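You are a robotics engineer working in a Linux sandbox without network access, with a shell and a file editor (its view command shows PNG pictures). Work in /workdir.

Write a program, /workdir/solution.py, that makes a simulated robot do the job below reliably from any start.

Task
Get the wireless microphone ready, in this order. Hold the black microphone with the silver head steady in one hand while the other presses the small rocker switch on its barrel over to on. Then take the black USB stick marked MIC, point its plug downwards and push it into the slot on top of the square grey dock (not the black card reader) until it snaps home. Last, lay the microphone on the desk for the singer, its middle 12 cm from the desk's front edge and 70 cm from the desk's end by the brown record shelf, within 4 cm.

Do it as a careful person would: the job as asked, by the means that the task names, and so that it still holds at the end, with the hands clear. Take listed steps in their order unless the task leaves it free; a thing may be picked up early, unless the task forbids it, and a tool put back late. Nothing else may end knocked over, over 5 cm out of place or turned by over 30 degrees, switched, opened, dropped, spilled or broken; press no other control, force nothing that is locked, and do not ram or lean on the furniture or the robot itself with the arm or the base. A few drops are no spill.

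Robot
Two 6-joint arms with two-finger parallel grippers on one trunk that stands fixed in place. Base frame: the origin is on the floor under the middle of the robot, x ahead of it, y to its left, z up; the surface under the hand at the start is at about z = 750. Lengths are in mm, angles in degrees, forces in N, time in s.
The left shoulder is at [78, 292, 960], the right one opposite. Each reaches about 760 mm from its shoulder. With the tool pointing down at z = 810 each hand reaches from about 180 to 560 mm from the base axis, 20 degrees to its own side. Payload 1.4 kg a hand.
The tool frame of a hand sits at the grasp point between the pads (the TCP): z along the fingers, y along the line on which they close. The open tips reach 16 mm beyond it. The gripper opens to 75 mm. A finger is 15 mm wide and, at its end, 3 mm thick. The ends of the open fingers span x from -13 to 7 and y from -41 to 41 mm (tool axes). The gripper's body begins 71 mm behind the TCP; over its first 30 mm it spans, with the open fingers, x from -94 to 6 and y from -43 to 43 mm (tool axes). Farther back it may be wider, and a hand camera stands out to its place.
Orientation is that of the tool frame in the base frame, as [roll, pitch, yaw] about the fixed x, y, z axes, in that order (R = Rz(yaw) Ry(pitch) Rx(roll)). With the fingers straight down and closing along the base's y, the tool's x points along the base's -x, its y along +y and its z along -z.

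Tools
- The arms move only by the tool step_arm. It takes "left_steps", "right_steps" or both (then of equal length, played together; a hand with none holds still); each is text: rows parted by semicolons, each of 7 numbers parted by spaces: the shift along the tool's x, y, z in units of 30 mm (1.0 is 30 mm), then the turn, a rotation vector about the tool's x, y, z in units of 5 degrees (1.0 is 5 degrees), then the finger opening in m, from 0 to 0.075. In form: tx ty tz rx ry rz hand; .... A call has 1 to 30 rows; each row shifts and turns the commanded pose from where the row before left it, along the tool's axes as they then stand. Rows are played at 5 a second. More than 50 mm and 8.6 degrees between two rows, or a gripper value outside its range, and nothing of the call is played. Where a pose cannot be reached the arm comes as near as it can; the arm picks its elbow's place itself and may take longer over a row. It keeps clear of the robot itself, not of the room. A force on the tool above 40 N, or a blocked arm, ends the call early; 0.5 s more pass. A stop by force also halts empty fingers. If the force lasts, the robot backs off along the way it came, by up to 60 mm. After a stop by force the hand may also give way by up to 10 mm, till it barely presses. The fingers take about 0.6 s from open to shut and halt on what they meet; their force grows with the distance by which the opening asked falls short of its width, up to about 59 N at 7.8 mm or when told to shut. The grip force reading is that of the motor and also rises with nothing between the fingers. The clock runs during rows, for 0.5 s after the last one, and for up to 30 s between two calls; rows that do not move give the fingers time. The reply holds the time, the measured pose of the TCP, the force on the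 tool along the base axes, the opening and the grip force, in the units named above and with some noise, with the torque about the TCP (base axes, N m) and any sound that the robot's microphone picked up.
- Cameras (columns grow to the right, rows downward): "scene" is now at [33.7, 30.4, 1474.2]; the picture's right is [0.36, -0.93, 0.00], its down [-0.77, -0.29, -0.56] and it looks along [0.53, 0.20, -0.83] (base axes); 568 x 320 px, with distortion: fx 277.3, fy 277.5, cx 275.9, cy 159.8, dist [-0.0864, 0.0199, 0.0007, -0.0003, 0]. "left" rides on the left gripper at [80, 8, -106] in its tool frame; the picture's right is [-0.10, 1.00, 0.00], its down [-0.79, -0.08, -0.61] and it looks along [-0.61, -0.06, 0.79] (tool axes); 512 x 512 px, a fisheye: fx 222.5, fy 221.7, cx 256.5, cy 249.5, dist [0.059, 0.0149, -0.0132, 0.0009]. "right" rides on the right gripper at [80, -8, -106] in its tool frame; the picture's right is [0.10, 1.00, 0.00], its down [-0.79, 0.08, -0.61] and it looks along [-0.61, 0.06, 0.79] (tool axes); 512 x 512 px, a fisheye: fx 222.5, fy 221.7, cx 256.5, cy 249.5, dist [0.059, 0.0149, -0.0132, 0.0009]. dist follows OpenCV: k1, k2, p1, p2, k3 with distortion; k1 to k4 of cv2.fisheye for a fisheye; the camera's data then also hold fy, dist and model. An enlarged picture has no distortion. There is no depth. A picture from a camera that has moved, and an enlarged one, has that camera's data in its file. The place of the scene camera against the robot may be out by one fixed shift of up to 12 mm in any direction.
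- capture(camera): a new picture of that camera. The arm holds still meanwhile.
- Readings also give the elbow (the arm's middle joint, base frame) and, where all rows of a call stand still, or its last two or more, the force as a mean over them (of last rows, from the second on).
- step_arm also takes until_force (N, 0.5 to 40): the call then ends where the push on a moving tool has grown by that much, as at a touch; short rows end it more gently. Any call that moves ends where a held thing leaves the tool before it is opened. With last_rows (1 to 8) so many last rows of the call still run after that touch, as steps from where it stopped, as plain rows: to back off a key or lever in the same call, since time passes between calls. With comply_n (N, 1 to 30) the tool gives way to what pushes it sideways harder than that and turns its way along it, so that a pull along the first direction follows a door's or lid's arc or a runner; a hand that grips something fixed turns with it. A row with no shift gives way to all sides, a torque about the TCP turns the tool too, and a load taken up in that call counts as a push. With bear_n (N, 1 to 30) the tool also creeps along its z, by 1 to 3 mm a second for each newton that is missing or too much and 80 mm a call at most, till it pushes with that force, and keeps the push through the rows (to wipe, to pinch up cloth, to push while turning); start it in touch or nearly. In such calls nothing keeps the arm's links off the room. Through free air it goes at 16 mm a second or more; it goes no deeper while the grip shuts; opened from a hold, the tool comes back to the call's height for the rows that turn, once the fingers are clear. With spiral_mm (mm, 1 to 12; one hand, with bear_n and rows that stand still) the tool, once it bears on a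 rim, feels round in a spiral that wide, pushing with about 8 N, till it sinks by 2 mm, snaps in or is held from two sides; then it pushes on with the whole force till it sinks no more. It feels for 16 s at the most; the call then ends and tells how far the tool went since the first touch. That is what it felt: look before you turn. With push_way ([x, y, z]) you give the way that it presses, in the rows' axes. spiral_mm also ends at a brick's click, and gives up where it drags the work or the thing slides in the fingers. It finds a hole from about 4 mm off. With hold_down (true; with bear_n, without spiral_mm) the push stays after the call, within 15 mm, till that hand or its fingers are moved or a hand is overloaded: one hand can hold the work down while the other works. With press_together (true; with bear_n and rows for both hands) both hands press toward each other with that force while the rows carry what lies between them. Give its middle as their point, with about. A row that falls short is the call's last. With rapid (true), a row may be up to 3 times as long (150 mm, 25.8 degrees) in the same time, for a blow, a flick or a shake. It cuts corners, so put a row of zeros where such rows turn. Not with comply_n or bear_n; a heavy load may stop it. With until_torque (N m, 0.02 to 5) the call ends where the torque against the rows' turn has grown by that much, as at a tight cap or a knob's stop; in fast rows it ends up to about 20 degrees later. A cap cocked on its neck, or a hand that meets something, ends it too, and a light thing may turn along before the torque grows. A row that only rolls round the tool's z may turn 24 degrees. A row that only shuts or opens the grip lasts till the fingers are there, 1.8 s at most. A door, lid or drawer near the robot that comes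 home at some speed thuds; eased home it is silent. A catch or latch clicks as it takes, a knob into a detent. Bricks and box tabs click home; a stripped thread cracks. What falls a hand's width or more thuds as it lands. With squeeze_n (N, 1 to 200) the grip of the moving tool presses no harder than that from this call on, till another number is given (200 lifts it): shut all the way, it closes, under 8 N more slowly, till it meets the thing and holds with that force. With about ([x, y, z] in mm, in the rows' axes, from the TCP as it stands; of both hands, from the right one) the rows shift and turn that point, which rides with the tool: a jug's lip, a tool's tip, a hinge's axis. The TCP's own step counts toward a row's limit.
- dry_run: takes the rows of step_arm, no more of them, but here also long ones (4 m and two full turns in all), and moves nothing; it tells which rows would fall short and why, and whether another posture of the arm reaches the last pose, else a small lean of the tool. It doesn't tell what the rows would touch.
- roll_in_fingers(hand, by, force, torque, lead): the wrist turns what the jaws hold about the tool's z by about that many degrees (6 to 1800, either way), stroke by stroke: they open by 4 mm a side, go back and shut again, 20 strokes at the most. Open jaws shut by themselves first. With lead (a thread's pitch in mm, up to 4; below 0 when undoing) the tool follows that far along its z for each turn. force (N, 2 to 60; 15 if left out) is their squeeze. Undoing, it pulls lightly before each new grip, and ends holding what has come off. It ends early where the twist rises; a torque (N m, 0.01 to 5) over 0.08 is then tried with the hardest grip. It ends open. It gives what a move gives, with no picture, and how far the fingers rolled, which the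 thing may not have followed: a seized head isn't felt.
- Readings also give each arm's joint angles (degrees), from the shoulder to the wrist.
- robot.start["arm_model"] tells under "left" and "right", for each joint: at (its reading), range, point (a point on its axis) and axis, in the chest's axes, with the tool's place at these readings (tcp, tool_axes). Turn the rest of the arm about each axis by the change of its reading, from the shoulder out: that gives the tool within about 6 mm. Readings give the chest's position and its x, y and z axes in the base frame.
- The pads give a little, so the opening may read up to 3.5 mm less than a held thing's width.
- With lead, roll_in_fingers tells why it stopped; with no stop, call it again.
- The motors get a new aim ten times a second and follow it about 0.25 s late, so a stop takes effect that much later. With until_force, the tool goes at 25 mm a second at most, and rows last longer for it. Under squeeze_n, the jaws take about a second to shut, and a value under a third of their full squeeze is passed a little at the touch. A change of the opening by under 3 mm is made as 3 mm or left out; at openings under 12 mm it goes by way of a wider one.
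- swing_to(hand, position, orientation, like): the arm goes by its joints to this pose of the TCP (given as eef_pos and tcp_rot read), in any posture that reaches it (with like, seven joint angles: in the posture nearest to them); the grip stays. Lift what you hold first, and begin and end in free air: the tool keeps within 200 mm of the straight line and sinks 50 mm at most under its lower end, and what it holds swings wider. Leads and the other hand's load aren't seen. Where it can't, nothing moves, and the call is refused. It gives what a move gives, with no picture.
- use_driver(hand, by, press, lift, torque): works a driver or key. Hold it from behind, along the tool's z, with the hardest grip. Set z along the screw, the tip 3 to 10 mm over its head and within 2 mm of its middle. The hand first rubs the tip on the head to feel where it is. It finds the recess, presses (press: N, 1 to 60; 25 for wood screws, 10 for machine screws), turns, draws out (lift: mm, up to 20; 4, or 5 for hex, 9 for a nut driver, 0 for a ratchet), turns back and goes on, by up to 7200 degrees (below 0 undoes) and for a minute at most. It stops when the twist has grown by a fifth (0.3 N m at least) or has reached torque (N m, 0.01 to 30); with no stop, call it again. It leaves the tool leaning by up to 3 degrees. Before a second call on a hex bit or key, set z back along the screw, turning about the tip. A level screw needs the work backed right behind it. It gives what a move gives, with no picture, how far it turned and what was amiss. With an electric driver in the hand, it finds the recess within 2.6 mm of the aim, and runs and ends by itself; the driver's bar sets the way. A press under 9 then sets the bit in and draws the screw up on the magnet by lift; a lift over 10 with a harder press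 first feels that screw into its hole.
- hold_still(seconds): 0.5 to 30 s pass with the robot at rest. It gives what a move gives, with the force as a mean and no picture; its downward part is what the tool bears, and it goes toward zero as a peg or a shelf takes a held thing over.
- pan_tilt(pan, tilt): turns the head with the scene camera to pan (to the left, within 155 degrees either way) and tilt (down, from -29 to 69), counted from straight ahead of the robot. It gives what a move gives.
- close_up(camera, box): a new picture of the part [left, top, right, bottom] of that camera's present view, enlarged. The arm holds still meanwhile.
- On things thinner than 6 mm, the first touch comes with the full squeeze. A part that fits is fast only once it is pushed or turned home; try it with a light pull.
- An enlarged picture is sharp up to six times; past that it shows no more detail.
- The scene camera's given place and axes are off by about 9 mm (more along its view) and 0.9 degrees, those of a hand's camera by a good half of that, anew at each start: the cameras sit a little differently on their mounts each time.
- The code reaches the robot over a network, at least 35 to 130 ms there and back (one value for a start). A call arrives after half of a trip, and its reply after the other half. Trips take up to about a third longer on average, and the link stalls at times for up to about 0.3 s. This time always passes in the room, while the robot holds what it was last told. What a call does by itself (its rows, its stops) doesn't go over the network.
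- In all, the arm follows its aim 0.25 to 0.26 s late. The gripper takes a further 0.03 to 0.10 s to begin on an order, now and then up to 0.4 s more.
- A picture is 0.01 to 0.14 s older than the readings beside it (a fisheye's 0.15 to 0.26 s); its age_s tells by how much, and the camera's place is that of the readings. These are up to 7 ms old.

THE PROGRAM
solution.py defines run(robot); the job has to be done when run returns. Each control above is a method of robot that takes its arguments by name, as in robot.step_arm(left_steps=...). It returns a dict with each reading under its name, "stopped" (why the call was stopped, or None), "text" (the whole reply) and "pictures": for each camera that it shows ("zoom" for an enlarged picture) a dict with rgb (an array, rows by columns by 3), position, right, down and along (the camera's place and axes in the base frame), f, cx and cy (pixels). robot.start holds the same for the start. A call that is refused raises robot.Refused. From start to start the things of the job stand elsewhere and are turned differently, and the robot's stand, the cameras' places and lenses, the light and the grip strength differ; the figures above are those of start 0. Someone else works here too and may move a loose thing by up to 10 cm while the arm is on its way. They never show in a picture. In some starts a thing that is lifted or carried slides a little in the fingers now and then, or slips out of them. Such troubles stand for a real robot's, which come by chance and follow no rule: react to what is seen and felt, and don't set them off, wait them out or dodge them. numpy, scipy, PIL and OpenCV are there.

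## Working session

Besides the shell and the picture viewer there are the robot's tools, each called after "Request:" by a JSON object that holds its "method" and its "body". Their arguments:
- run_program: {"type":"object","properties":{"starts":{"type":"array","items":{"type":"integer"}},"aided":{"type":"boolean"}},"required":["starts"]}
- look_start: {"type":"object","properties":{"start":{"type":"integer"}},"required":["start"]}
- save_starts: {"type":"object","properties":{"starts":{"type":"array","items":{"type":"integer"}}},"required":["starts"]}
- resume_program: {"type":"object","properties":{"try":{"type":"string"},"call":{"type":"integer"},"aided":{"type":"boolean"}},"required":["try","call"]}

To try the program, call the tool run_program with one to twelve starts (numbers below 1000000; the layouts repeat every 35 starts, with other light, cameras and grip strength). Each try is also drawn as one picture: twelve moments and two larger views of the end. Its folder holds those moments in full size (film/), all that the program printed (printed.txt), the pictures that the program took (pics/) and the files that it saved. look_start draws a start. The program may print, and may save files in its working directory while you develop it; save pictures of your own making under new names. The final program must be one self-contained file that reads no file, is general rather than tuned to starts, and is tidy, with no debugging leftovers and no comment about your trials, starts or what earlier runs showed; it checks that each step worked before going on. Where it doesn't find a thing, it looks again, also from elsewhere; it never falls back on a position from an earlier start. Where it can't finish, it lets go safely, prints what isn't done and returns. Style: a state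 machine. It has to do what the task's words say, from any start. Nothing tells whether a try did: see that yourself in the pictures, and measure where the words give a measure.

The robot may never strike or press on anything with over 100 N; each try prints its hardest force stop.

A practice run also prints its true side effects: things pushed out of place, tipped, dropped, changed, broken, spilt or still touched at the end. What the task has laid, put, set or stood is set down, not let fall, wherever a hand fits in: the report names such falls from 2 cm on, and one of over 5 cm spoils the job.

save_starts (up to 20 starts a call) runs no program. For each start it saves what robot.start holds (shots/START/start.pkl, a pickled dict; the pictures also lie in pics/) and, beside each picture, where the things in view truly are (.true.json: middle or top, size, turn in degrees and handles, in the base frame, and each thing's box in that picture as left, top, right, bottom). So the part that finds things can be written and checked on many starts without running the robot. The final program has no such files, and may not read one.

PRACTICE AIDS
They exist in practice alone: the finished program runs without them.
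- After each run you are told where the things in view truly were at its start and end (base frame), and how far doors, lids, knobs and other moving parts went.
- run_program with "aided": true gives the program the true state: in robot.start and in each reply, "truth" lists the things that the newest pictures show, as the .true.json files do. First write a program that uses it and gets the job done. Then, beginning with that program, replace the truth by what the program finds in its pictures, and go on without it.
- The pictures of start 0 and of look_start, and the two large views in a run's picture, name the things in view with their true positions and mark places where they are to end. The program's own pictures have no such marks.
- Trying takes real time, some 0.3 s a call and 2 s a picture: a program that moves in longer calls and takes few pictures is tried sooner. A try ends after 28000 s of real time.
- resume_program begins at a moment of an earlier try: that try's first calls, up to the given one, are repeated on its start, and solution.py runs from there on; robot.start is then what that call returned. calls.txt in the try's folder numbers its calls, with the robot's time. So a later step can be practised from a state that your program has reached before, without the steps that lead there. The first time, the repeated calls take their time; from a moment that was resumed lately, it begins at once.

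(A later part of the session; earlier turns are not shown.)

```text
truly, at the end (base frame, mm): wireless microphone middle [412.0, -110.0, 772.0], turned -138.0 degrees; microphone switch middle [408.0, -87.0, 788.0], turned to 10.0 degrees (shut -10.0, open 10.0); usb dock middle [611.0, -109.0, 766.0], turned 168.0 degrees; desk front top [173.0, -385.0, 750.0], turned -135.0 degrees; first octave f key middle [307.0, -563.0, 799.0], turned to -0.0 degrees (shut 0.0, open 3.0); first octave g key middle [291.0, -583.0, 799.0], turned to -0.0 degrees (shut 0.0, open 3.0); first octave e key middle [322.0, -550.0, 799.0], turned to -0.0 degrees (shut 0.0, open 3.0); first octave a key middle [273.0, -601.0, 799.0], turned to -0.0 degrees (shut 0.0, open 3.0); first octave d key middle [341.0, -532.0, 799.0], turned to -0.0 degrees (shut 0.0, open 3.0); first octave b key middle [254.0, -619.0, 799.0], turned to -0.0 degrees (shut 0.0, open 3.0); first octave f sharp key middle [324.0, -595.0, 804.0], turned to -0.0 degrees (shut 0.0, open 3.0); first octave g sharp key middle [305.0, -615.0, 804.0], turned to -0.0 degrees (shut 0.0, open 3.0); volume slider middle [374.0, -482.0, 813.0], slid to 22.0 (shut 0.0, open 44.0); second octave c key middle [242.0, -634.0, 799.0], turned to -0.0 degrees (shut 0.0, open 3.0); first octave c key middle [358.0, -513.0, 799.0], turned to -0.0 degrees (shut 0.0, open 3.0); first octave d sharp key middle [353.0, -564.0, 804.0], turned to -0.0 degrees (shut 0.0, open 3.0)
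truly, parts that move: pitch wheel turns from -40 (shut) to 40 (open) degrees: -0 at the start, -0 to -0 on the way, -0 at the end; volume slider slides from 0 (shut) to 44 (open) mm: 22 at the start, 22 to 22 on the way, 22 at the end; modulation wheel turns from 0 (shut) to 80 (open) degrees: -0 at the start, -0 to -0 on the way, -0 at the end; first octave f key turns from 0 (shut) to 3 (open) degrees: -0 at the start, -0 to -0 on the way, -0 at the end; first octave g key turns from 0 (shut) to 3 (open) degrees: -0 at the start, -0 to -0 on the way, -0 at the end; first octave e key turns from 0 (shut) to 3 (open) degrees: -0 at the start, -0 to -0 on the way, -0 at the end; first octave a key turns from 0 (shut) to 3 (open) degrees: -0 at the start, -0 to -0 on the way, -0 at the end; first octave b key turns from 0 (shut) to 3 (open) degrees: -0 at the start, -0 to -0 on the way, -0 at the end
done: switch the microphone on
done: plug the MIC stick into the dock
done: lay the microphone at the singer's place
```

```bash
cd /workdir && cat dev/build.sh && ls runs | tail -n 15 && wc -l src/*
```

```text
#!/bin/bash
# build.sh [experiment.py] -> solution.py with debug hooks;  build.sh final -> tidy program; build.sh resume RUN N [experiment.py]
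cd /workdir
if [ "$1" = final ]; then cat src/p*.py | grep -vE '^\s*(say|tr|peek)\(' > solution.py
elif [ "$1" = resume ]; then R=$(ls -d /workdir/runs/$2*|head -1); (cat src/p*.py ${4:+dev/$4}; echo "RESUME='$R/snap$3.pkl'"; cat dev/debug.py) > solution.py; basename $R; grep "== snap $3 " $R/log.txt
else cat src/p*.py ${1:+dev/$1} dev/debug.py > solution.py; fi
python3 -m py_compile solution.py
102_start220
102_start221
103_start218
104_start222
104_start223
104_start224
104_start225
104_start226
104_start227
104_start228
104_start229
104_start230
104_start231
104_start232
104_start233
  167 src/p1_geometry.py
  246 src/p2_vision.py
  251 src/p3_things.py
  373 src/p4_arm.py
  245 src/p5_plans.py
  606 src/p6_job.py
 1888 total
```

```bash
cd /workdir && dev/build.sh final && cp solution.py final_v2.py && grep -nE '\b(say|tr|peek)\(|open\(|pickle|truth|import ' solution.py; wc -l solution.py; cat dev/ends.py | head -60; python3 dev/ends.py 104
```

```text
1:from contextlib import suppress
3:import cv2
4:import numpy as np
5:from scipy.spatial.distance import cdist
6:from scipy.spatial.transform import Rotation
1865 solution.py
"""ends.py RUN: for each try, the dock in the last scene picture, the last close-up of the microphone, and the snap in calls.txt."""
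import sys, glob, json, os, re
import numpy as np, cv2
from PIL import Image, ImageDraw
tiles=[]
for R in sorted(glob.glob(f'/workdir/runs/{sys.argv[1]}_*')):
    zooms=sorted(glob.glob(R+'/pics/*_zoom.png'))
    scenes=sorted(glob.glob(R+'/pics/*_scene.png'))
    last=int(os.path.basename(scenes[-1])[:3])
    mic=[z for z in zooms if int(os.path.basename(z)[:3])>last][0]
    # the scene picture after plugging is followed by close-ups of the coloured sticks around the dock
    film=sorted(glob.glob(R+'/film/*.png'))[-1]
    f=Image.open(film).convert('RGB')
    w,h=f.size
    a=f.crop((int(w*.40),int(h*.30),int(w*.72),int(h*.80))).resize((320,280),Image.LANCZOS)
    b=Image.open(mic).convert('RGB'); b=b.resize((320,int(320*b.size[1]/b.size[0])))
    t=Image.new('RGB',(320,280+b.size[1] if False else 460)); t.paste(a,(0,0)); t.paste(b.crop((0,(b.size[1]-180)//2,320,(b.size[1]+180)//2)),(0,280))
    ImageDraw.Draw(t).text((4,4),R.split('start')[-1],fill=(255,0,0))
    tiles.append(t)
cols=6
S=Image.new('RGB',(320*cols,460*((len(tiles)+cols-1)//cols)))
for i,t in enumerate(tiles): S.paste(t,(320*(i%cols),460*(i//cols)))
S.save('/workdir/dev/v.png')
```

Request:
{"method": "run_program", "body": {"starts": [234,235,236,237,238,239,240,241,242,243,244,245]}}

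```text
start 234: the program ran to its end; ended at 354 s after 217 calls; force stops 0; side effects: none; picture: runs/105_start234/film.png
truly, at the start (base frame, mm): wireless microphone middle [522.0, 101.0, 772.0], turned -135.0 degrees; microphone switch middle [516.0, 124.0, 787.0], turned to -10.0 degrees (shut -10.0, open 10.0); usb dock middle [578.0, -81.0, 764.0], turned -47.0 degrees; pitch wheel middle [382.0, -403.0, 790.0], turned to -0.0 degrees (shut -40.0, open 40.0); modulation wheel middle [361.0, -425.0, 790.0], turned to -0.0 degrees (shut 0.0, open 80.0); octave down button middle [425.0, -445.0, 807.0], slid to -0.0 (shut 0.0, open 2.0); volume slider middle [338.0, -447.0, 813.0], slid to 22.0 (shut 0.0, open 44.0); octave up button middle [405.0, -466.0, 807.0], slid to -0.0 (shut 0.0, open 2.0); midi keyboard power switch middle [382.0, -489.0, 808.0], turned to 10.0 degrees (shut -10.0, open 10.0); usb stick middle [545.0, -240.0, 754.0], turned -65.0 degrees; first octave c key middle [322.0, -477.0, 799.0], turned to -0.0 degrees (shut 0.0, open 3.0); usb stick middle [561.0, -351.0, 754.0], turned -73.0 degrees; usb stick middle [582.0, -306.0, 754.0], turned -35.0 degrees; first octave c sharp key middle [338.0, -508.0, 804.0], turned to -0.0 degrees (shut 0.0, open 3.0); usb stick middle [585.0, -259.0, 754.0], turned -57.0 degrees; first octave d key middle [305.0, -497.0, 799.0], turned to -0.0 degrees (shut 0.0, open 3.0)
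truly, at the end (base frame, mm): wireless microphone middle [367.0, -90.0, 772.0], turned -135.0 degrees; microphone switch middle [362.0, -67.0, 787.0], turned to 10.0 degrees (shut -10.0, open 10.0); usb dock middle [578.0, -84.0, 764.0], turned -46.0 degrees; first octave f key middle [272.0, -528.0, 799.0], turned to -0.0 degrees (shut 0.0, open 3.0); first octave g key middle [255.0, -547.0, 799.0], turned to -0.0 degrees (shut 0.0, open 3.0); first octave e key middle [286.0, -515.0, 799.0], turned to -0.0 degrees (shut 0.0, open 3.0); first octave a key middle [237.0, -566.0, 799.0], turned to -0.0 degrees (shut 0.0, open 3.0); first octave f sharp key middle [289.0, -559.0, 804.0], turned to -0.0 degrees (shut 0.0, open 3.0); first octave g sharp key middle [270.0, -579.0, 804.0], turned to -0.0 degrees (shut 0.0, open 3.0); first octave d key middle [305.0, -497.0, 799.0], turned to -0.0 degrees (shut 0.0, open 3.0); first octave d sharp key middle [318.0, -529.0, 804.0], turned to -0.0 degrees (shut 0.0, open 3.0); first octave b key middle [219.0, -584.0, 799.0], turned to -0.0 degrees (shut 0.0, open 3.0); first octave a sharp key middle [251.0, -599.0, 804.0], turned to -0.0 degrees (shut 0.0, open 3.0); volume slider middle [338.0, -447.0, 813.0], slid to 22.0 (shut 0.0, open 44.0); first octave c key middle [322.0, -477.0, 799.0], turned to -0.0 degrees (shut 0.0, open 3.0); first octave c sharp key middle [338.0, -508.0, 804.0], turned to -0.0 degrees (shut 0.0, open 3.0)
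truly, parts that move: microphone switch turns from -10 (shut) to 10 (open) degrees: -10 at the start, -10 to 10 on the way, 10 at the end; pitch wheel turns from -40 (shut) to 40 (open) degrees: -0 at the start, -0 to -0 on the way, -0 at the end; modulation wheel turns from 0 (shut) to 80 (open) degrees: -0 at the start, -0 to -0 on the way, -0 at the end; octave down button slides from 0 (shut) to 2 (open) mm: -0 at the start, -0 to -0 on the way, -0 at the end; volume slider slides from 0 (shut) to 44 (open) mm: 22 at the start, 22 to 22 on the way, 22 at the end; octave up button slides from 0 (shut) to 2 (open) mm: -0 at the start, -0 to -0 on the way, -0 at the end; midi keyboard power switch turns from -10 (shut) to 10 (open) degrees: 10 at the start, 10 to 10 on the way, 10 at the end; first octave c key turns from 0 (shut) to 3 (open) degrees: -0 at the start, -0 to -0 on the way, -0 at the end
done: switch the microphone on
done: plug the MIC stick into the dock
done: lay the microphone at the singer's place

start 235: the program ran to its end; ended at 510 s after 340 calls; force stops 0; side effects: none; picture: runs/105_start235/film.png
truly, at the start (base frame, mm): wireless microphone middle [522.0, 101.0, 772.0], turned -135.0 degrees; microphone switch middle [516.0, 124.0, 787.0], turned to -10.0 degrees (shut -10.0, open 10.0); usb dock middle [559.0, -120.0, 764.0], turned -33.0 degrees; pitch wheel middle [382.0, -403.0, 790.0], turned to -0.0 degrees (shut -40.0, open 40.0); modulation wheel middle [361.0, -425.0, 790.0], turned to -0.0 degrees (shut 0.0, open 80.0); octave down button middle [425.0, -445.0, 807.0], slid to -0.0 (shut 0.0, open 2.0); volume slider middle [338.0, -447.0, 813.0], slid to 22.0 (shut 0.0, open 44.0); octave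 up button middle [405.0, -466.0, 807.0], slid to -0.0 (shut 0.0, open 2.0); usb stick middle [545.0, -240.0, 754.0], turned -65.0 degrees; midi keyboard power switch middle [382.0, -489.0, 808.0], turned to 10.0 degrees (shut -10.0, open 10.0); first octave c key middle [322.0, -477.0, 799.0], turned to -0.0 degrees (shut 0.0, open 3.0); usb stick middle [561.0, -351.0, 754.0], turned -73.0 degrees; usb stick middle [582.0, -306.0, 754.0], turned -35.0 degrees; usb stick middle [585.0, -259.0, 754.0], turned -57.0 degrees; first octave c sharp key middle [338.0, -508.0, 804.0], turned to -0.0 degrees (shut 0.0, open 3.0); first octave d key middle [305.0, -497.0, 799.0], turned to -0.0 degrees (shut 0.0, open 3.0)
truly, at the end (base frame, mm): wireless microphone middle [367.0, -85.0, 772.0], turned -133.0 degrees; microphone switch middle [360.0, -63.0, 787.0], turned to 10.0 degrees (shut -10.0, open 10.0); usb dock middle [546.0, -126.0, 764.0], turned -33.0 degrees; first octave f key middle [272.0, -528.0, 799.0], turned to -0.0 degrees (shut 0.0, open 3.0); first octave e key middle [286.0, -515.0, 799.0], turned to -0.0 degrees (shut 0.0, open 3.0); first octave g key middle [255.0, -547.0, 799.0], turned to -0.0 degrees (shut 0.0, open 3.0); first octave d key middle [305.0, -497.0, 799.0], turned to -0.0 degrees (shut 0.0, open 3.0); first octave f sharp key middle [289.0, -559.0, 804.0], turned to -0.0 degrees (shut 0.0, open 3.0); first octave a key middle [237.0, -566.0, 799.0], turned to -0.0 degrees (shut 0.0, open 3.0); first octave d sharp key middle [318.0, -529.0, 804.0], turned to -0.0 degrees (shut 0.0, open 3.0); volume slider middle [338.0, -447.0, 813.0], slid to 22.0 (shut 0.0, open 44.0); first octave g sharp key middle [270.0, -579.0, 804.0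], turned to -0.0 degrees (shut 0.0, open 3.0); first octave c key middle [322.0, -477.0, 799.0], turned to -0.0 degrees (shut 0.0, open 3.0); first octave c sharp key middle [338.0, -508.0, 804.0], turned to -0.0 degrees (shut 0.0, open 3.0); first octave b key middle [219.0, -584.0, 799.0], turned to -0.0 degrees (shut 0.0, open 3.0); first octave a sharp key middle [251.0, -599.0, 804.0], turned to -0.0 degrees (shut 0.0, open 3.0)
truly, parts that move: microphone switch turns from -10 (shut) to 10 (open) degrees: -10 at the start, -10 to 10 on the way, 10 at the end; pitch wheel turns from -40 (shut) to 40 (open) degrees: -0 at the start, -0 to -0 on the way, -0 at the end; modulation wheel turns from 0 (shut) to 80 (open) degrees: -0 at the start, -0 to -0 on the way, -0 at the end; octave down button slides from 0 (shut) to 2 (open) mm: -0 at the start, -0 to -0 on the way, -0 at the end; volume slider slides from 0 (shut) to 44 (open) mm: 22 at the start, 22 to 22 on the way, 22 at the end; octave up button slides from 0 (shut) to 2 (open) mm: -0 at the start, -0 to -0 on the way, -0 at the end; midi keyboard power switch turns from -10 (shut) to 10 (open) degrees: 10 at the start, 10 to 10 on the way, 10 at the end; first octave c key turns from 0 (shut) to 3 (open) degrees: -0 at the start, -0 to -0 on the way, -0 at the end
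done: switch the microphone on
done: plug the MIC stick into the dock
done: lay the microphone at the singer's place

start 236: the program ran to its end; ended at 316 s after 204 calls; force stops 0; side effects: none; picture: runs/105_start236/film.png
truly, at the start (base frame, mm): wireless microphone middle [487.0, 137.0, 772.0], turned -135.0 degrees; microphone switch middle [481.0, 159.0, 787.0], turned to -10.0 degrees (shut -10.0, open 10.0); usb dock middle [545.0, -50.0, 764.0], turned -102.0 degrees; pitch wheel middle [347.0, -368.0, 790.0], turned to -0.0 degrees (shut -40.0, open 40.0); octave down button middle [390.0, -409.0, 807.0], slid to -0.0 (shut 0.0, open 2.0); modulation wheel middle [326.0, -389.0, 790.0], turned to -0.0 degrees (shut 0.0, open 80.0); octave up button middle [369.0, -431.0, 807.0], slid to -0.0 (shut 0.0, open 2.0); volume slider middle [303.0, -412.0, 813.0], slid to 22.0 (shut 0.0, open 44.0); midi keyboard power switch middle [347.0, -454.0, 808.0], turned to 10.0 degrees (shut -10.0, open 10.0); usb stick middle [526.0, -316.0, 754.0], turned -73.0 degrees; usb stick middle [510.0, -204.0, 754.0], turned -65.0 degrees; first octave c key middle [287.0, -442.0, 799.0], turned to -0.0 degrees (shut 0.0, open 3.0); usb stick middle [546.0, -270.0, 754.0], turned -35.0 degrees; first octave c sharp key middle [302.0, -473.0, 804.0], turned to -0.0 degrees (shut 0.0, open 3.0); usb stick middle [550.0, -224.0, 754.0], turned -57.0 degrees; first octave d key middle [270.0, -462.0, 799.0], turned to -0.0 degrees (shut 0.0, open 3.0)
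truly, at the end (base frame, mm): wireless microphone middle [334.0, -55.0, 772.0], turned -135.0 degrees; microphone switch middle [329.0, -32.0, 787.0], turned to 10.0 degrees (shut -10.0, open 10.0); usb dock middle [543.0, -67.0, 764.0], turned -97.0 degrees; first octave f sharp key middle [253.0, -524.0, 804.0], turned to -0.0 degrees (shut 0.0, open 3.0); first octave g sharp key middle [234.0, -544.0, 804.0], turned to -0.0 degrees (shut 0.0, open 3.0); first octave g key middle [220.0, -512.0, 799.0], turned to -0.0 degrees (shut 0.0, open 3.0); first octave f key middle [236.0, -493.0, 799.0], turned to -0.0 degrees (shut 0.0, open 3.0); first octave a sharp key middle [215.0, -564.0, 804.0], turned to -0.0 degrees (shut 0.0, open 3.0); first octave a key middle [202.0, -531.0, 799.0], turned to -0.0 degrees (shut 0.0, open 3.0); first octave d sharp key middle [282.0, -494.0, 804.0], turned to -0.0 degrees (shut 0.0, open 3.0); first octave e key middle [251.0, -480.0, 799.0], turned to -0.0 degrees (shut 0.0, open 3.0); first octave b key middle [183.0, -548.0, 799.0], turned to -0.0 degrees (shut 0.0, open 3.0); first octave d key middle [270.0, -462.0, 799.0], turned to -0.0 degrees (shut 0.0, open 3.0); second octave c key middle [171.0, -563.0, 799.0], turned to -0.0 degrees (shut 0.0, open 3.0); first octave c sharp key middle [302.0, -473.0, 804.0], turned to -0.0 degrees (shut 0.0, open 3.0); second octave c sharp key middle [186.0, -594.0, 804.0], turned to -0.0 degrees (shut 0.0, open 3.0)
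truly, parts that move: microphone switch turns from -10 (shut) to 10 (open) degrees: -10 at the start, -10 to 10 on the way, 10 at the end; pitch wheel turns from -40 (shut) to 40 (open) degrees: -0 at the start, -0 to -0 on the way, -0 at the end; octave down button slides from 0 (shut) to 2 (open) mm: -0 at the start, -0 to -0 on the way, -0 at the end; modulation wheel turns from 0 (shut) to 80 (open) degrees: -0 at the start, -0 to -0 on the way, -0 at the end; octave up button slides from 0 (shut) to 2 (open) mm: -0 at the start, -0 to -0 on the way, -0 at the end; volume slider slides from 0 (shut) to 44 (open) mm: 22 at the start, 22 to 22 on the way, 22 at the end; midi keyboard power switch turns from -10 (shut) to 10 (open) degrees: 10 at the start, 10 to 10 on the way, 10 at the end; first octave c key turns from 0 (shut) to 3 (open) degrees: -0 at the start, -0 to -0 on the way, -0 at the end
done: switch the microphone on
done: plug the MIC stick into the dock
done: lay the microphone at the singer's place

start 237: the program ran to its end; ended at 337 s after 202 calls; force stops 0; side effects: none; picture: runs/105_start237/film.png
truly, at the start (base frame, mm): wireless microphone middle [487.0, 137.0, 772.0], turned -135.0 degrees; microphone switch middle [481.0, 159.0, 787.0], turned to -10.0 degrees (shut -10.0, open 10.0); usb dock middle [523.0, -71.0, 764.0], turned -141.0 degrees; pitch wheel middle [347.0, -368.0, 790.0], turned to -0.0 degrees (shut -40.0, open 40.0); octave down button middle [390.0, -409.0, 807.0], slid to -0.0 (shut 0.0, open 2.0); modulation wheel middle [326.0, -389.0, 790.0], turned to -0.0 degrees (shut 0.0, open 80.0); octave up button middle [369.0, -431.0, 807.0], slid to -0.0 (shut 0.0, open 2.0);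 volume slider middle [303.0, -412.0, 813.0], slid to 22.0 (shut 0.0, open 44.0); midi keyboard power switch middle [347.0, -454.0, 808.0], turned to 10.0 degrees (shut -10.0, open 10.0); usb stick middle [526.0, -316.0, 754.0], turned -73.0 degrees; usb stick middle [510.0, -204.0, 754.0], turned -65.0 degrees; usb stick middle [546.0, -270.0, 754.0], turned -35.0 degrees; first octave c key middle [287.0, -442.0, 799.0], turned to -0.0 degrees (shut 0.0, open 3.0); usb stick middle [550.0, -224.0, 754.0], turned -57.0 degrees; first octave c sharp key middle [302.0, -473.0, 804.0], turned to -0.0 degrees (shut 0.0, open 3.0); first octave d key middle [270.0, -462.0, 799.0], turned to -0.0 degrees (shut 0.0, open 3.0)
truly, at the end (base frame, mm): wireless microphone middle [333.0, -44.0, 772.0], turned -136.0 degrees; microphone switch middle [328.0, -21.0, 787.0], turned to 10.0 degrees (shut -10.0, open 10.0); usb dock middle [523.0, -75.0, 764.0], turned -137.0 degrees; first octave f sharp key middle [253.0, -524.0, 804.0], turned to -0.0 degrees (shut 0.0, open 3.0); first octave d sharp key middle [282.0, -494.0, 804.0], turned to -0.0 degrees (shut 0.0, open 3.0); first octave f key middle [236.0, -493.0, 799.0], turned to -0.0 degrees (shut 0.0, open 3.0); first octave e key middle [251.0, -480.0, 799.0], turned to -0.0 degrees (shut 0.0, open 3.0); first octave g sharp key middle [234.0, -544.0, 804.0], turned to -0.0 degrees (shut 0.0, open 3.0); first octave g key middle [220.0, -512.0, 799.0], turned to -0.0 degrees (shut 0.0, open 3.0); first octave d key middle [270.0, -462.0, 799.0], turned to -0.0 degrees (shut 0.0, open 3.0); first octave c sharp key middle [302.0, -473.0, 804.0], turned to -0.0 degrees (shut 0.0, open 3.0); first octave a key middle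 [202.0, -531.0, 799.0], turned to -0.0 degrees (shut 0.0, open 3.0); first octave a sharp key middle [215.0, -564.0, 804.0], turned to -0.0 degrees (shut 0.0, open 3.0); volume slider middle [303.0, -412.0, 813.0], slid to 22.0 (shut 0.0, open 44.0); first octave c key middle [287.0, -442.0, 799.0], turned to -0.0 degrees (shut 0.0, open 3.0); first octave b key middle [183.0, -548.0, 799.0], turned to -0.0 degrees (shut 0.0, open 3.0)
truly, parts that move: microphone switch turns from -10 (shut) to 10 (open) degrees: -10 at the start, -10 to 10 on the way, 10 at the end; pitch wheel turns from -40 (shut) to 40 (open) degrees: -0 at the start, -0 to -0 on the way, -0 at the end; octave down button slides from 0 (shut) to 2 (open) mm: -0 at the start, -0 to -0 on the way, -0 at the end; modulation wheel turns from 0 (shut) to 80 (open) degrees: -0 at the start, -0 to -0 on the way, -0 at the end; octave up button slides from 0 (shut) to 2 (open) mm: -0 at the start, -0 to -0 on the way, -0 at the end; volume slider slides from 0 (shut) to 44 (open) mm: 22 at the start, 22 to 22 on the way, 22 at the end; midi keyboard power switch turns from -10 (shut) to 10 (open) degrees: 10 at the start, 10 to 10 on the way, 10 at the end; first octave c key turns from 0 (shut) to 3 (open) degrees: -0 at the start, -0 to -0 on the way, -0 at the end
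done: switch the microphone on
done: plug the MIC stick into the dock
done: lay the microphone at the singer's place

start 238: the program ran to its end; ended at 376 s after 242 calls; force stops 0; side effects: none; picture: runs/105_start238/film.png
truly, at the start (base frame, mm): wireless microphone middle [557.0, 137.0, 772.0], turned -135.0 degrees; microphone switch middle [552.0, 159.0, 787.0], turned to -10.0 degrees (shut -10.0, open 10.0); usb dock middle [598.0, -44.0, 764.0], turned -52.0 degrees; desk front top [173.0, -315.0, 750.0], turned -135.0 degrees; pitch wheel middle [417.0, -368.0, 790.0], turned to -0.0 degrees (shut -40.0, open 40.0); modulation wheel middle [396.0, -389.0, 790.0], turned to -0.0 degrees (shut 0.0, open 80.0); volume slider middle [374.0, -412.0, 813.0], slid to 22.0 (shut 0.0, open 44.0); octave down button middle [461.0, -409.0, 807.0], slid to -0.0 (shut 0.0, open 2.0); octave up button middle [440.0, -431.0, 807.0], slid to -0.0 (shut 0.0, open 2.0); first octave c key middle [358.0, -442.0, 799.0], turned to -0.0 degrees (shut 0.0, open 3.0); midi keyboard power switch middle [418.0, -454.0, 808.0], turned to 10.0 degrees (shut -10.0, open 10.0); first octave d key middle [341.0, -462.0, 799.0], turned to -0.0 degrees (shut 0.0, open 3.0); first octave c sharp key middle [373.0, -473.0, 804.0], turned to -0.0 degrees (shut 0.0, open 3.0); first octave e key middle [322.0, -480.0, 799.0], turned to -0.0 degrees (shut 0.0, open 3.0); first octave d sharp key middle [353.0, -494.0, 804.0], turned to -0.0 degrees (shut 0.0, open 3.0); first octave f key middle [307.0, -493.0, 799.0], turned to -0.0 degrees (shut 0.0, open 3.0)
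truly, at the end (base frame, mm): wireless microphone middle [397.0, -60.0, 772.0], turned -136.0 degrees; microphone switch middle [391.0, -38.0, 787.0], turned to 10.0 degrees (shut -10.0, open 10.0); usb dock middle [598.0, -48.0, 764.0], turned -50.0 degrees; desk front top [173.0, -315.0, 750.0], turned -135.0 degrees; first octave b key middle [254.0, -548.0, 799.0], turned to -0.0 degrees (shut 0.0, open 3.0); first octave a key middle [273.0, -531.0, 799.0], turned to -0.0 degrees (shut 0.0, open 3.0); second octave c key middle [242.0, -563.0, 799.0], turned to -0.0 degrees (shut 0.0, open 3.0); first octave g key middle [291.0, -512.0, 799.0], turned to -0.0 degrees (shut 0.0, open 3.0); first octave a sharp key middle [286.0, -564.0, 804.0], turned to -0.0 degrees (shut 0.0, open 3.0); first octave g sharp key middle [305.0, -544.0, 804.0], turned to -0.0 degrees (shut 0.0, open 3.0); second octave d key middle [224.0, -583.0, 799.0], turned to -0.0 degrees (shut 0.0, open 3.0); second octave c sharp key middle [257.0, -594.0, 804.0], turned to -0.0 degrees (shut 0.0, open 3.0); first octave f key middle [307.0, -493.0, 799.0], turned to -0.0 degrees (shut 0.0, open 3.0); first octave f sharp key middle [324.0, -524.0, 804.0], turned to -0.0 degrees (shut 0.0, open 3.0); second octave e key middle [205.0, -601.0, 799.0], turned to -0.0 degrees (shut 0.0, open 3.0); second octave d sharp key middle [237.0, -615.0, 804.0], turned to -0.0 degrees (shut 0.0, open 3.0)
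truly, parts that move: microphone switch turns from -10 (shut) to 10 (open) degrees: -10 at the start, -10 to 10 on the way, 10 at the end; pitch wheel turns from -40 (shut) to 40 (open) degrees: -0 at the start, -0 to -0 on the way, -0 at the end; modulation wheel turns from 0 (shut) to 80 (open) degrees: -0 at the start, -0 to -0 on the way, -0 at the end; volume slider slides from 0 (shut) to 44 (open) mm: 22 at the start, 22 to 22 on the way, 22 at the end; octave down button slides from 0 (shut) to 2 (open) mm: -0 at the start, -0 to -0 on the way, -0 at the end; octave up button slides from 0 (shut) to 2 (open) mm: -0 at the start, -0 to -0 on the way, -0 at the end; first octave c key turns from 0 (shut) to 3 (open) degrees: -0 at the start, -0 to -0 on the way, -0 at the end; midi keyboard power switch turns from -10 (shut) to 10 (open) degrees: 10 at the start, 10 to 10 on the way, 10 at the end
done: switch the microphone on
done: plug the MIC stick into the dock
done: lay the microphone at the singer's place

start 239: the program ran to its end; ended at 411 s after 244 calls; force stops 0; side effects: none; picture: runs/105_start239/film.png
truly, at the start (base frame, mm): wireless microphone middle [557.0, 137.0, 772.0], turned -135.0 degrees; microphone switch middle [552.0, 159.0, 787.0], turned to -10.0 degrees (shut -10.0, open 10.0); usb dock middle [608.0, -56.0, 766.0], turned -43.0 degrees; desk front top [173.0, -315.0, 750.0], turned -135.0 degrees; pitch wheel middle [417.0, -368.0, 790.0], turned to -0.0 degrees (shut -40.0, open 40.0); modulation wheel middle [396.0, -389.0, 790.0], turned to -0.0 degrees (shut 0.0, open 80.0); volume slider middle [374.0, -412.0, 813.0], slid to 22.0 (shut 0.0, open 44.0); octave down button middle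 [461.0, -409.0, 807.0], slid to -0.0 (shut 0.0, open 2.0); octave up button middle [440.0, -431.0, 807.0], slid to -0.0 (shut 0.0, open 2.0); first octave c key middle [358.0, -442.0, 799.0], turned to -0.0 degrees (shut 0.0, open 3.0); midi keyboard power switch middle [418.0, -454.0, 808.0], turned to 10.0 degrees (shut -10.0, open 10.0); first octave d key middle [341.0, -462.0, 799.0], turned to -0.0 degrees (shut 0.0, open 3.0); first octave c sharp key middle [373.0, -473.0, 804.0], turned to -0.0 degrees (shut 0.0, open 3.0); first octave e key middle [322.0, -480.0, 799.0], turned to -0.0 degrees (shut 0.0, open 3.0); first octave d sharp key middle [353.0, -494.0, 804.0], turned to -0.0 degrees (shut 0.0, open 3.0); first octave f key middle [307.0, -493.0, 799.0], turned to -0.0 degrees (shut 0.0, open 3.0)
truly, at the end (base frame, mm): wireless microphone middle [412.0, -40.0, 772.0], turned -135.0 degrees; microphone switch middle [404.0, -18.0, 787.0], turned to 10.0 degrees (shut -10.0, open 10.0); usb dock middle [610.0, -59.0, 766.0], turned -40.0 degrees; desk front top [173.0, -315.0, 750.0], turned -135.0 degrees; first octave a key middle [273.0, -531.0, 799.0], turned to -0.0 degrees (shut 0.0, open 3.0); first octave b key middle [254.0, -548.0, 799.0], turned to -0.0 degrees (shut 0.0, open 3.0); first octave g key middle [291.0, -512.0, 799.0], turned to -0.0 degrees (shut 0.0, open 3.0); second octave c key middle [242.0, -563.0, 799.0], turned to -0.0 degrees (shut 0.0, open 3.0); first octave a sharp key middle [286.0, -564.0, 804.0], turned to -0.0 degrees (shut 0.0, open 3.0); first octave g sharp key middle [305.0, -544.0, 804.0], turned to -0.0 degrees (shut 0.0, open 3.0); first octave f key middle [307.0, -493.0, 799.0], turned to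 -0.0 degrees (shut 0.0, open 3.0); second octave d key middle [224.0, -583.0, 799.0], turned to -0.0 degrees (shut 0.0, open 3.0); second octave c sharp key middle [257.0, -594.0, 804.0], turned to -0.0 degrees (shut 0.0, open 3.0); first octave f sharp key middle [324.0, -524.0, 804.0], turned to -0.0 degrees (shut 0.0, open 3.0); first octave e key middle [322.0, -480.0, 799.0], turned to -0.0 degrees (shut 0.0, open 3.0); second octave e key middle [205.0, -601.0, 799.0], turned to -0.0 degrees (shut 0.0, open 3.0)
truly, parts that move: microphone switch turns from -10 (shut) to 10 (open) degrees: -10 at the start, -10 to 10 on the way, 10 at the end; pitch wheel turns from -40 (shut) to 40 (open) degrees: -0 at the start, -0 to -0 on the way, -0 at the end; modulation wheel turns from 0 (shut) to 80 (open) degrees: -0 at the start, -0 to -0 on the way, -0 at the end; volume slider slides from 0 (shut) to 44 (open) mm: 22 at the start, 22 to 22 on the way, 22 at the end; octave down button slides from 0 (shut) to 2 (open) mm: -0 at the start, -0 to -0 on the way, -0 at the end; octave up button slides from 0 (shut) to 2 (open) mm: -0 at the start, -0 to -0 on the way, -0 at the end; first octave c key turns from 0 (shut) to 3 (open) degrees: -0 at the start, -0 to -0 on the way, -0 at the end; midi keyboard power switch turns from -10 (shut) to 10 (open) degrees: 10 at the start, 10 to 10 on the way, 10 at the end
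done: switch the microphone on
done: plug the MIC stick into the dock
done: lay the microphone at the singer's place

start 240: the program ran to its end; ended at 388 s after 231 calls; force stops 0; side effects: none; picture: runs/105_start240/film.png
truly, at the start (base frame, mm): wireless microphone middle [557.0, 66.0, 772.0], turned -135.0 degrees; microphone switch middle [552.0, 89.0, 787.0], turned to -10.0 degrees (shut -10.0, open 10.0); usb dock middle [574.0, -134.0, 765.0], turned -52.0 degrees; pitch wheel middle [417.0, -438.0, 790.0], turned to -0.0 degrees (shut -40.0, open 40.0); modulation wheel middle [396.0, -460.0, 790.0], turned to -0.0 degrees (shut 0.0, open 80.0); volume slider middle [374.0, -482.0, 813.0], slid to 22.0 (shut 0.0, open 44.0); octave down button middle [461.0, -480.0, 807.0], slid to -0.0 (shut 0.0, open 2.0); octave up button middle [440.0, -502.0, 807.0], slid to -0.0 (shut 0.0, open 2.0); usb stick middle [580.0, -275.0, 754.0], turned -65.0 degrees; first octave c key middle [358.0, -513.0, 799.0], turned to -0.0 degrees (shut 0.0, open 3.0); midi keyboard power switch middle [418.0, -525.0, 808.0], turned to 10.0 degrees (shut -10.0, open 10.0); usb stick middle [597.0, -386.0, 754.0], turned -73.0 degrees; first octave d key middle [341.0, -532.0, 799.0], turned to -0.0 degrees (shut 0.0, open 3.0); first octave c sharp key middle [373.0, -544.0, 804.0], turned to -0.0 degrees (shut 0.0, open 3.0); usb stick middle [620.0, -295.0, 754.0], turned -57.0 degrees; usb stick middle [617.0, -341.0, 754.0], turned -35.0 degrees
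truly, at the end (base frame, mm): wireless microphone middle [400.0, -109.0, 772.0], turned -135.0 degrees; microphone switch middle [394.0, -86.0, 787.0], turned to 10.0 degrees (shut -10.0, open 10.0); usb dock middle [571.0, -125.0, 764.0], turned -54.0 degrees; first octave f key middle [307.0, -563.0, 799.0], turned to -0.0 degrees (shut 0.0, open 3.0); first octave g key middle [291.0, -583.0, 799.0], turned to -0.0 degrees (shut 0.0, open 3.0); first octave e key middle [322.0, -550.0, 799.0], turned to -0.0 degrees (shut 0.0, open 3.0); first octave a key middle [273.0, -601.0, 799.0], turned to -0.0 degrees (shut 0.0, open 3.0); first octave d key middle [341.0, -532.0, 799.0], turned to -0.0 degrees (shut 0.0, open 3.0); first octave b key middle [254.0, -619.0, 799.0], turned to -0.0 degrees (shut 0.0, open 3.0); first octave f sharp key middle [324.0, -595.0, 804.0], turned to -0.0 degrees (shut 0.0, open 3.0); first octave g sharp key middle [305.0, -615.0, 804.0], turned to -0.0 degrees (shut 0.0, open 3.0); volume slider middle [374.0, -482.0, 813.0], slid to 22.0 (shut 0.0, open 44.0); second octave c key middle [242.0, -634.0, 799.0], turned to -0.0 degrees (shut 0.0, open 3.0); first octave d sharp key middle [353.0, -564.0, 804.0], turned to -0.0 degrees (shut 0.0, open 3.0); first octave c key middle [358.0, -513.0, 799.0], turned to -0.0 degrees (shut 0.0, open 3.0); first octave a sharp key middle [286.0, -634.0, 804.0], turned to -0.0 degrees (shut 0.0, open 3.0)
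truly, parts that move: microphone switch turns from -10 (shut) to 10 (open) degrees: -10 at the start, -10 to 10 on the way, 10 at the end; pitch wheel turns from -40 (shut) to 40 (open) degrees: -0 at the start, -0 to -0 on the way, -0 at the end; modulation wheel turns from 0 (shut) to 80 (open) degrees: -0 at the start, -0 to -0 on the way, -0 at the end; volume slider slides from 0 (shut) to 44 (open) mm: 22 at the start, 22 to 22 on the way, 22 at the end; octave down button slides from 0 (shut) to 2 (open) mm: -0 at the start, -0 to -0 on the way, -0 at the end; octave up button slides from 0 (shut) to 2 (open) mm: -0 at the start, -0 to -0 on the way, -0 at the end; first octave c key turns from 0 (shut) to 3 (open) degrees: -0 at the start, -0 to -0 on the way, -0 at the end; midi keyboard power switch turns from -10 (shut) to 10 (open) degrees: 10 at the start, 10 to 10 on the way, 10 at the end
done: switch the microphone on
done: plug the MIC stick into the dock
done: lay the microphone at the singer's place

start 241: the program ran to its end; ended at 508 s after 368 calls; force stops 0; side effects: none; picture: runs/105_start241/film.png
truly, at the start (base frame, mm): wireless microphone middle [522.0, 172.0, 772.0], turned -135.0 degrees; microphone switch middle [516.0, 195.0, 787.0], turned to -10.0 degrees (shut -10.0, open 10.0); usb dock middle [519.0, -89.0, 764.0], turned -46.0 degrees; pitch wheel middle [382.0, -332.0, 790.0], turned to -0.0 degrees (shut -40.0, open 40.0); octave down button middle [425.0, -374.0, 807.0], slid to -0.0 (shut 0.0, open 2.0); modulation wheel middle [361.0, -354.0, 790.0], turned to -0.0 degrees (shut 0.0, open 80.0); volume slider middle [338.0, -376.0, 813.0], slid to 22.0 (shut 0.0, open 44.0); octave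 up button middle [405.0, -396.0, 807.0], slid to -0.0 (shut 0.0, open 2.0); midi keyboard power switch middle [382.0, -419.0, 808.0], turned to 10.0 degrees (shut -10.0, open 10.0); first octave c key middle [322.0, -407.0, 799.0], turned to -0.0 degrees (shut 0.0, open 3.0); first octave c sharp key middle [338.0, -438.0, 804.0], turned to -0.0 degrees (shut 0.0, open 3.0); first octave d key middle [305.0, -426.0, 799.0], turned to -0.0 degrees (shut 0.0, open 3.0); first octave d sharp key middle [318.0, -458.0, 804.0], turned to -0.0 degrees (shut 0.0, open 3.0); first octave e key middle [286.0, -444.0, 799.0], turned to -0.0 degrees (shut 0.0, open 3.0); usb stick middle [561.0, -280.0, 754.0], turned -73.0 degrees; mini keyboard first c key middle [511.0, -445.0, 767.0], slid to -0.0 (shut 0.0, open 3.0)
truly, at the end (base frame, mm): wireless microphone middle [368.0, -12.0, 772.0], turned -138.0 degrees; microphone switch middle [363.0, 11.0, 788.0], turned to 10.0 degrees (shut -10.0, open 10.0); usb dock middle [516.0, -87.0, 764.0], turned -47.0 degrees; first octave a sharp key middle [251.0, -528.0, 804.0], turned to -0.0 degrees (shut 0.0, open 3.0); first octave g sharp key middle [270.0, -508.0, 804.0], turned to -0.0 degrees (shut 0.0, open 3.0); first octave a key middle [237.0, -495.0, 799.0], turned to -0.0 degrees (shut 0.0, open 3.0); first octave b key middle [219.0, -513.0, 799.0], turned to -0.0 degrees (shut 0.0, open 3.0); first octave g key middle [255.0, -477.0, 799.0], turned to -0.0 degrees (shut 0.0, open 3.0); first octave f sharp key middle [289.0, -489.0, 804.0], turned to -0.0 degrees (shut 0.0, open 3.0); second octave c key middle [206.0, -528.0, 799.0], turned to -0.0 degrees (shut 0.0, open 3.0); second octave c sharp key middle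 [222.0, -559.0, 804.0], turned to -0.0 degrees (shut 0.0, open 3.0); first octave f key middle [272.0, -457.0, 799.0], turned to -0.0 degrees (shut 0.0, open 3.0); second octave d key middle [189.0, -548.0, 799.0], turned to -0.0 degrees (shut 0.0, open 3.0); second octave d sharp key middle [202.0, -579.0, 804.0], turned to -0.0 degrees (shut 0.0, open 3.0); first octave e key middle [286.0, -444.0, 799.0], turned to -0.0 degrees (shut 0.0, open 3.0); first octave d sharp key middle [318.0, -458.0, 804.0], turned to -0.0 degrees (shut 0.0, open 3.0)
truly, parts that move: microphone switch turns from -10 (shut) to 10 (open) degrees: -10 at the start, -10 to 10 on the way, 10 at the end; pitch wheel turns from -40 (shut) to 40 (open) degrees: -0 at the start, -0 to -0 on the way, -0 at the end; octave down button slides from 0 (shut) to 2 (open) mm: -0 at the start, -0 to -0 on the way, -0 at the end; modulation wheel turns from 0 (shut) to 80 (open) degrees: -0 at the start, -0 to -0 on the way, -0 at the end; volume slider slides from 0 (shut) to 44 (open) mm: 22 at the start, 22 to 22 on the way, 22 at the end; octave up button slides from 0 (shut) to 2 (open) mm: -0 at the start, -0 to -0 on the way, -0 at the end; midi keyboard power switch turns from -10 (shut) to 10 (open) degrees: 10 at the start, 10 to 10 on the way, 10 at the end; first octave c key turns from 0 (shut) to 3 (open) degrees: -0 at the start, -0 to -0 on the way, -0 at the end
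press_switch: the switch has not gone over
done: switch the microphone on
done: plug the MIC stick into the dock
done: lay the microphone at the singer's place

start 242: the program ran to its end; ended at 324 s after 199 calls; force stops 0; side effects: none; picture: runs/105_start242/film.png
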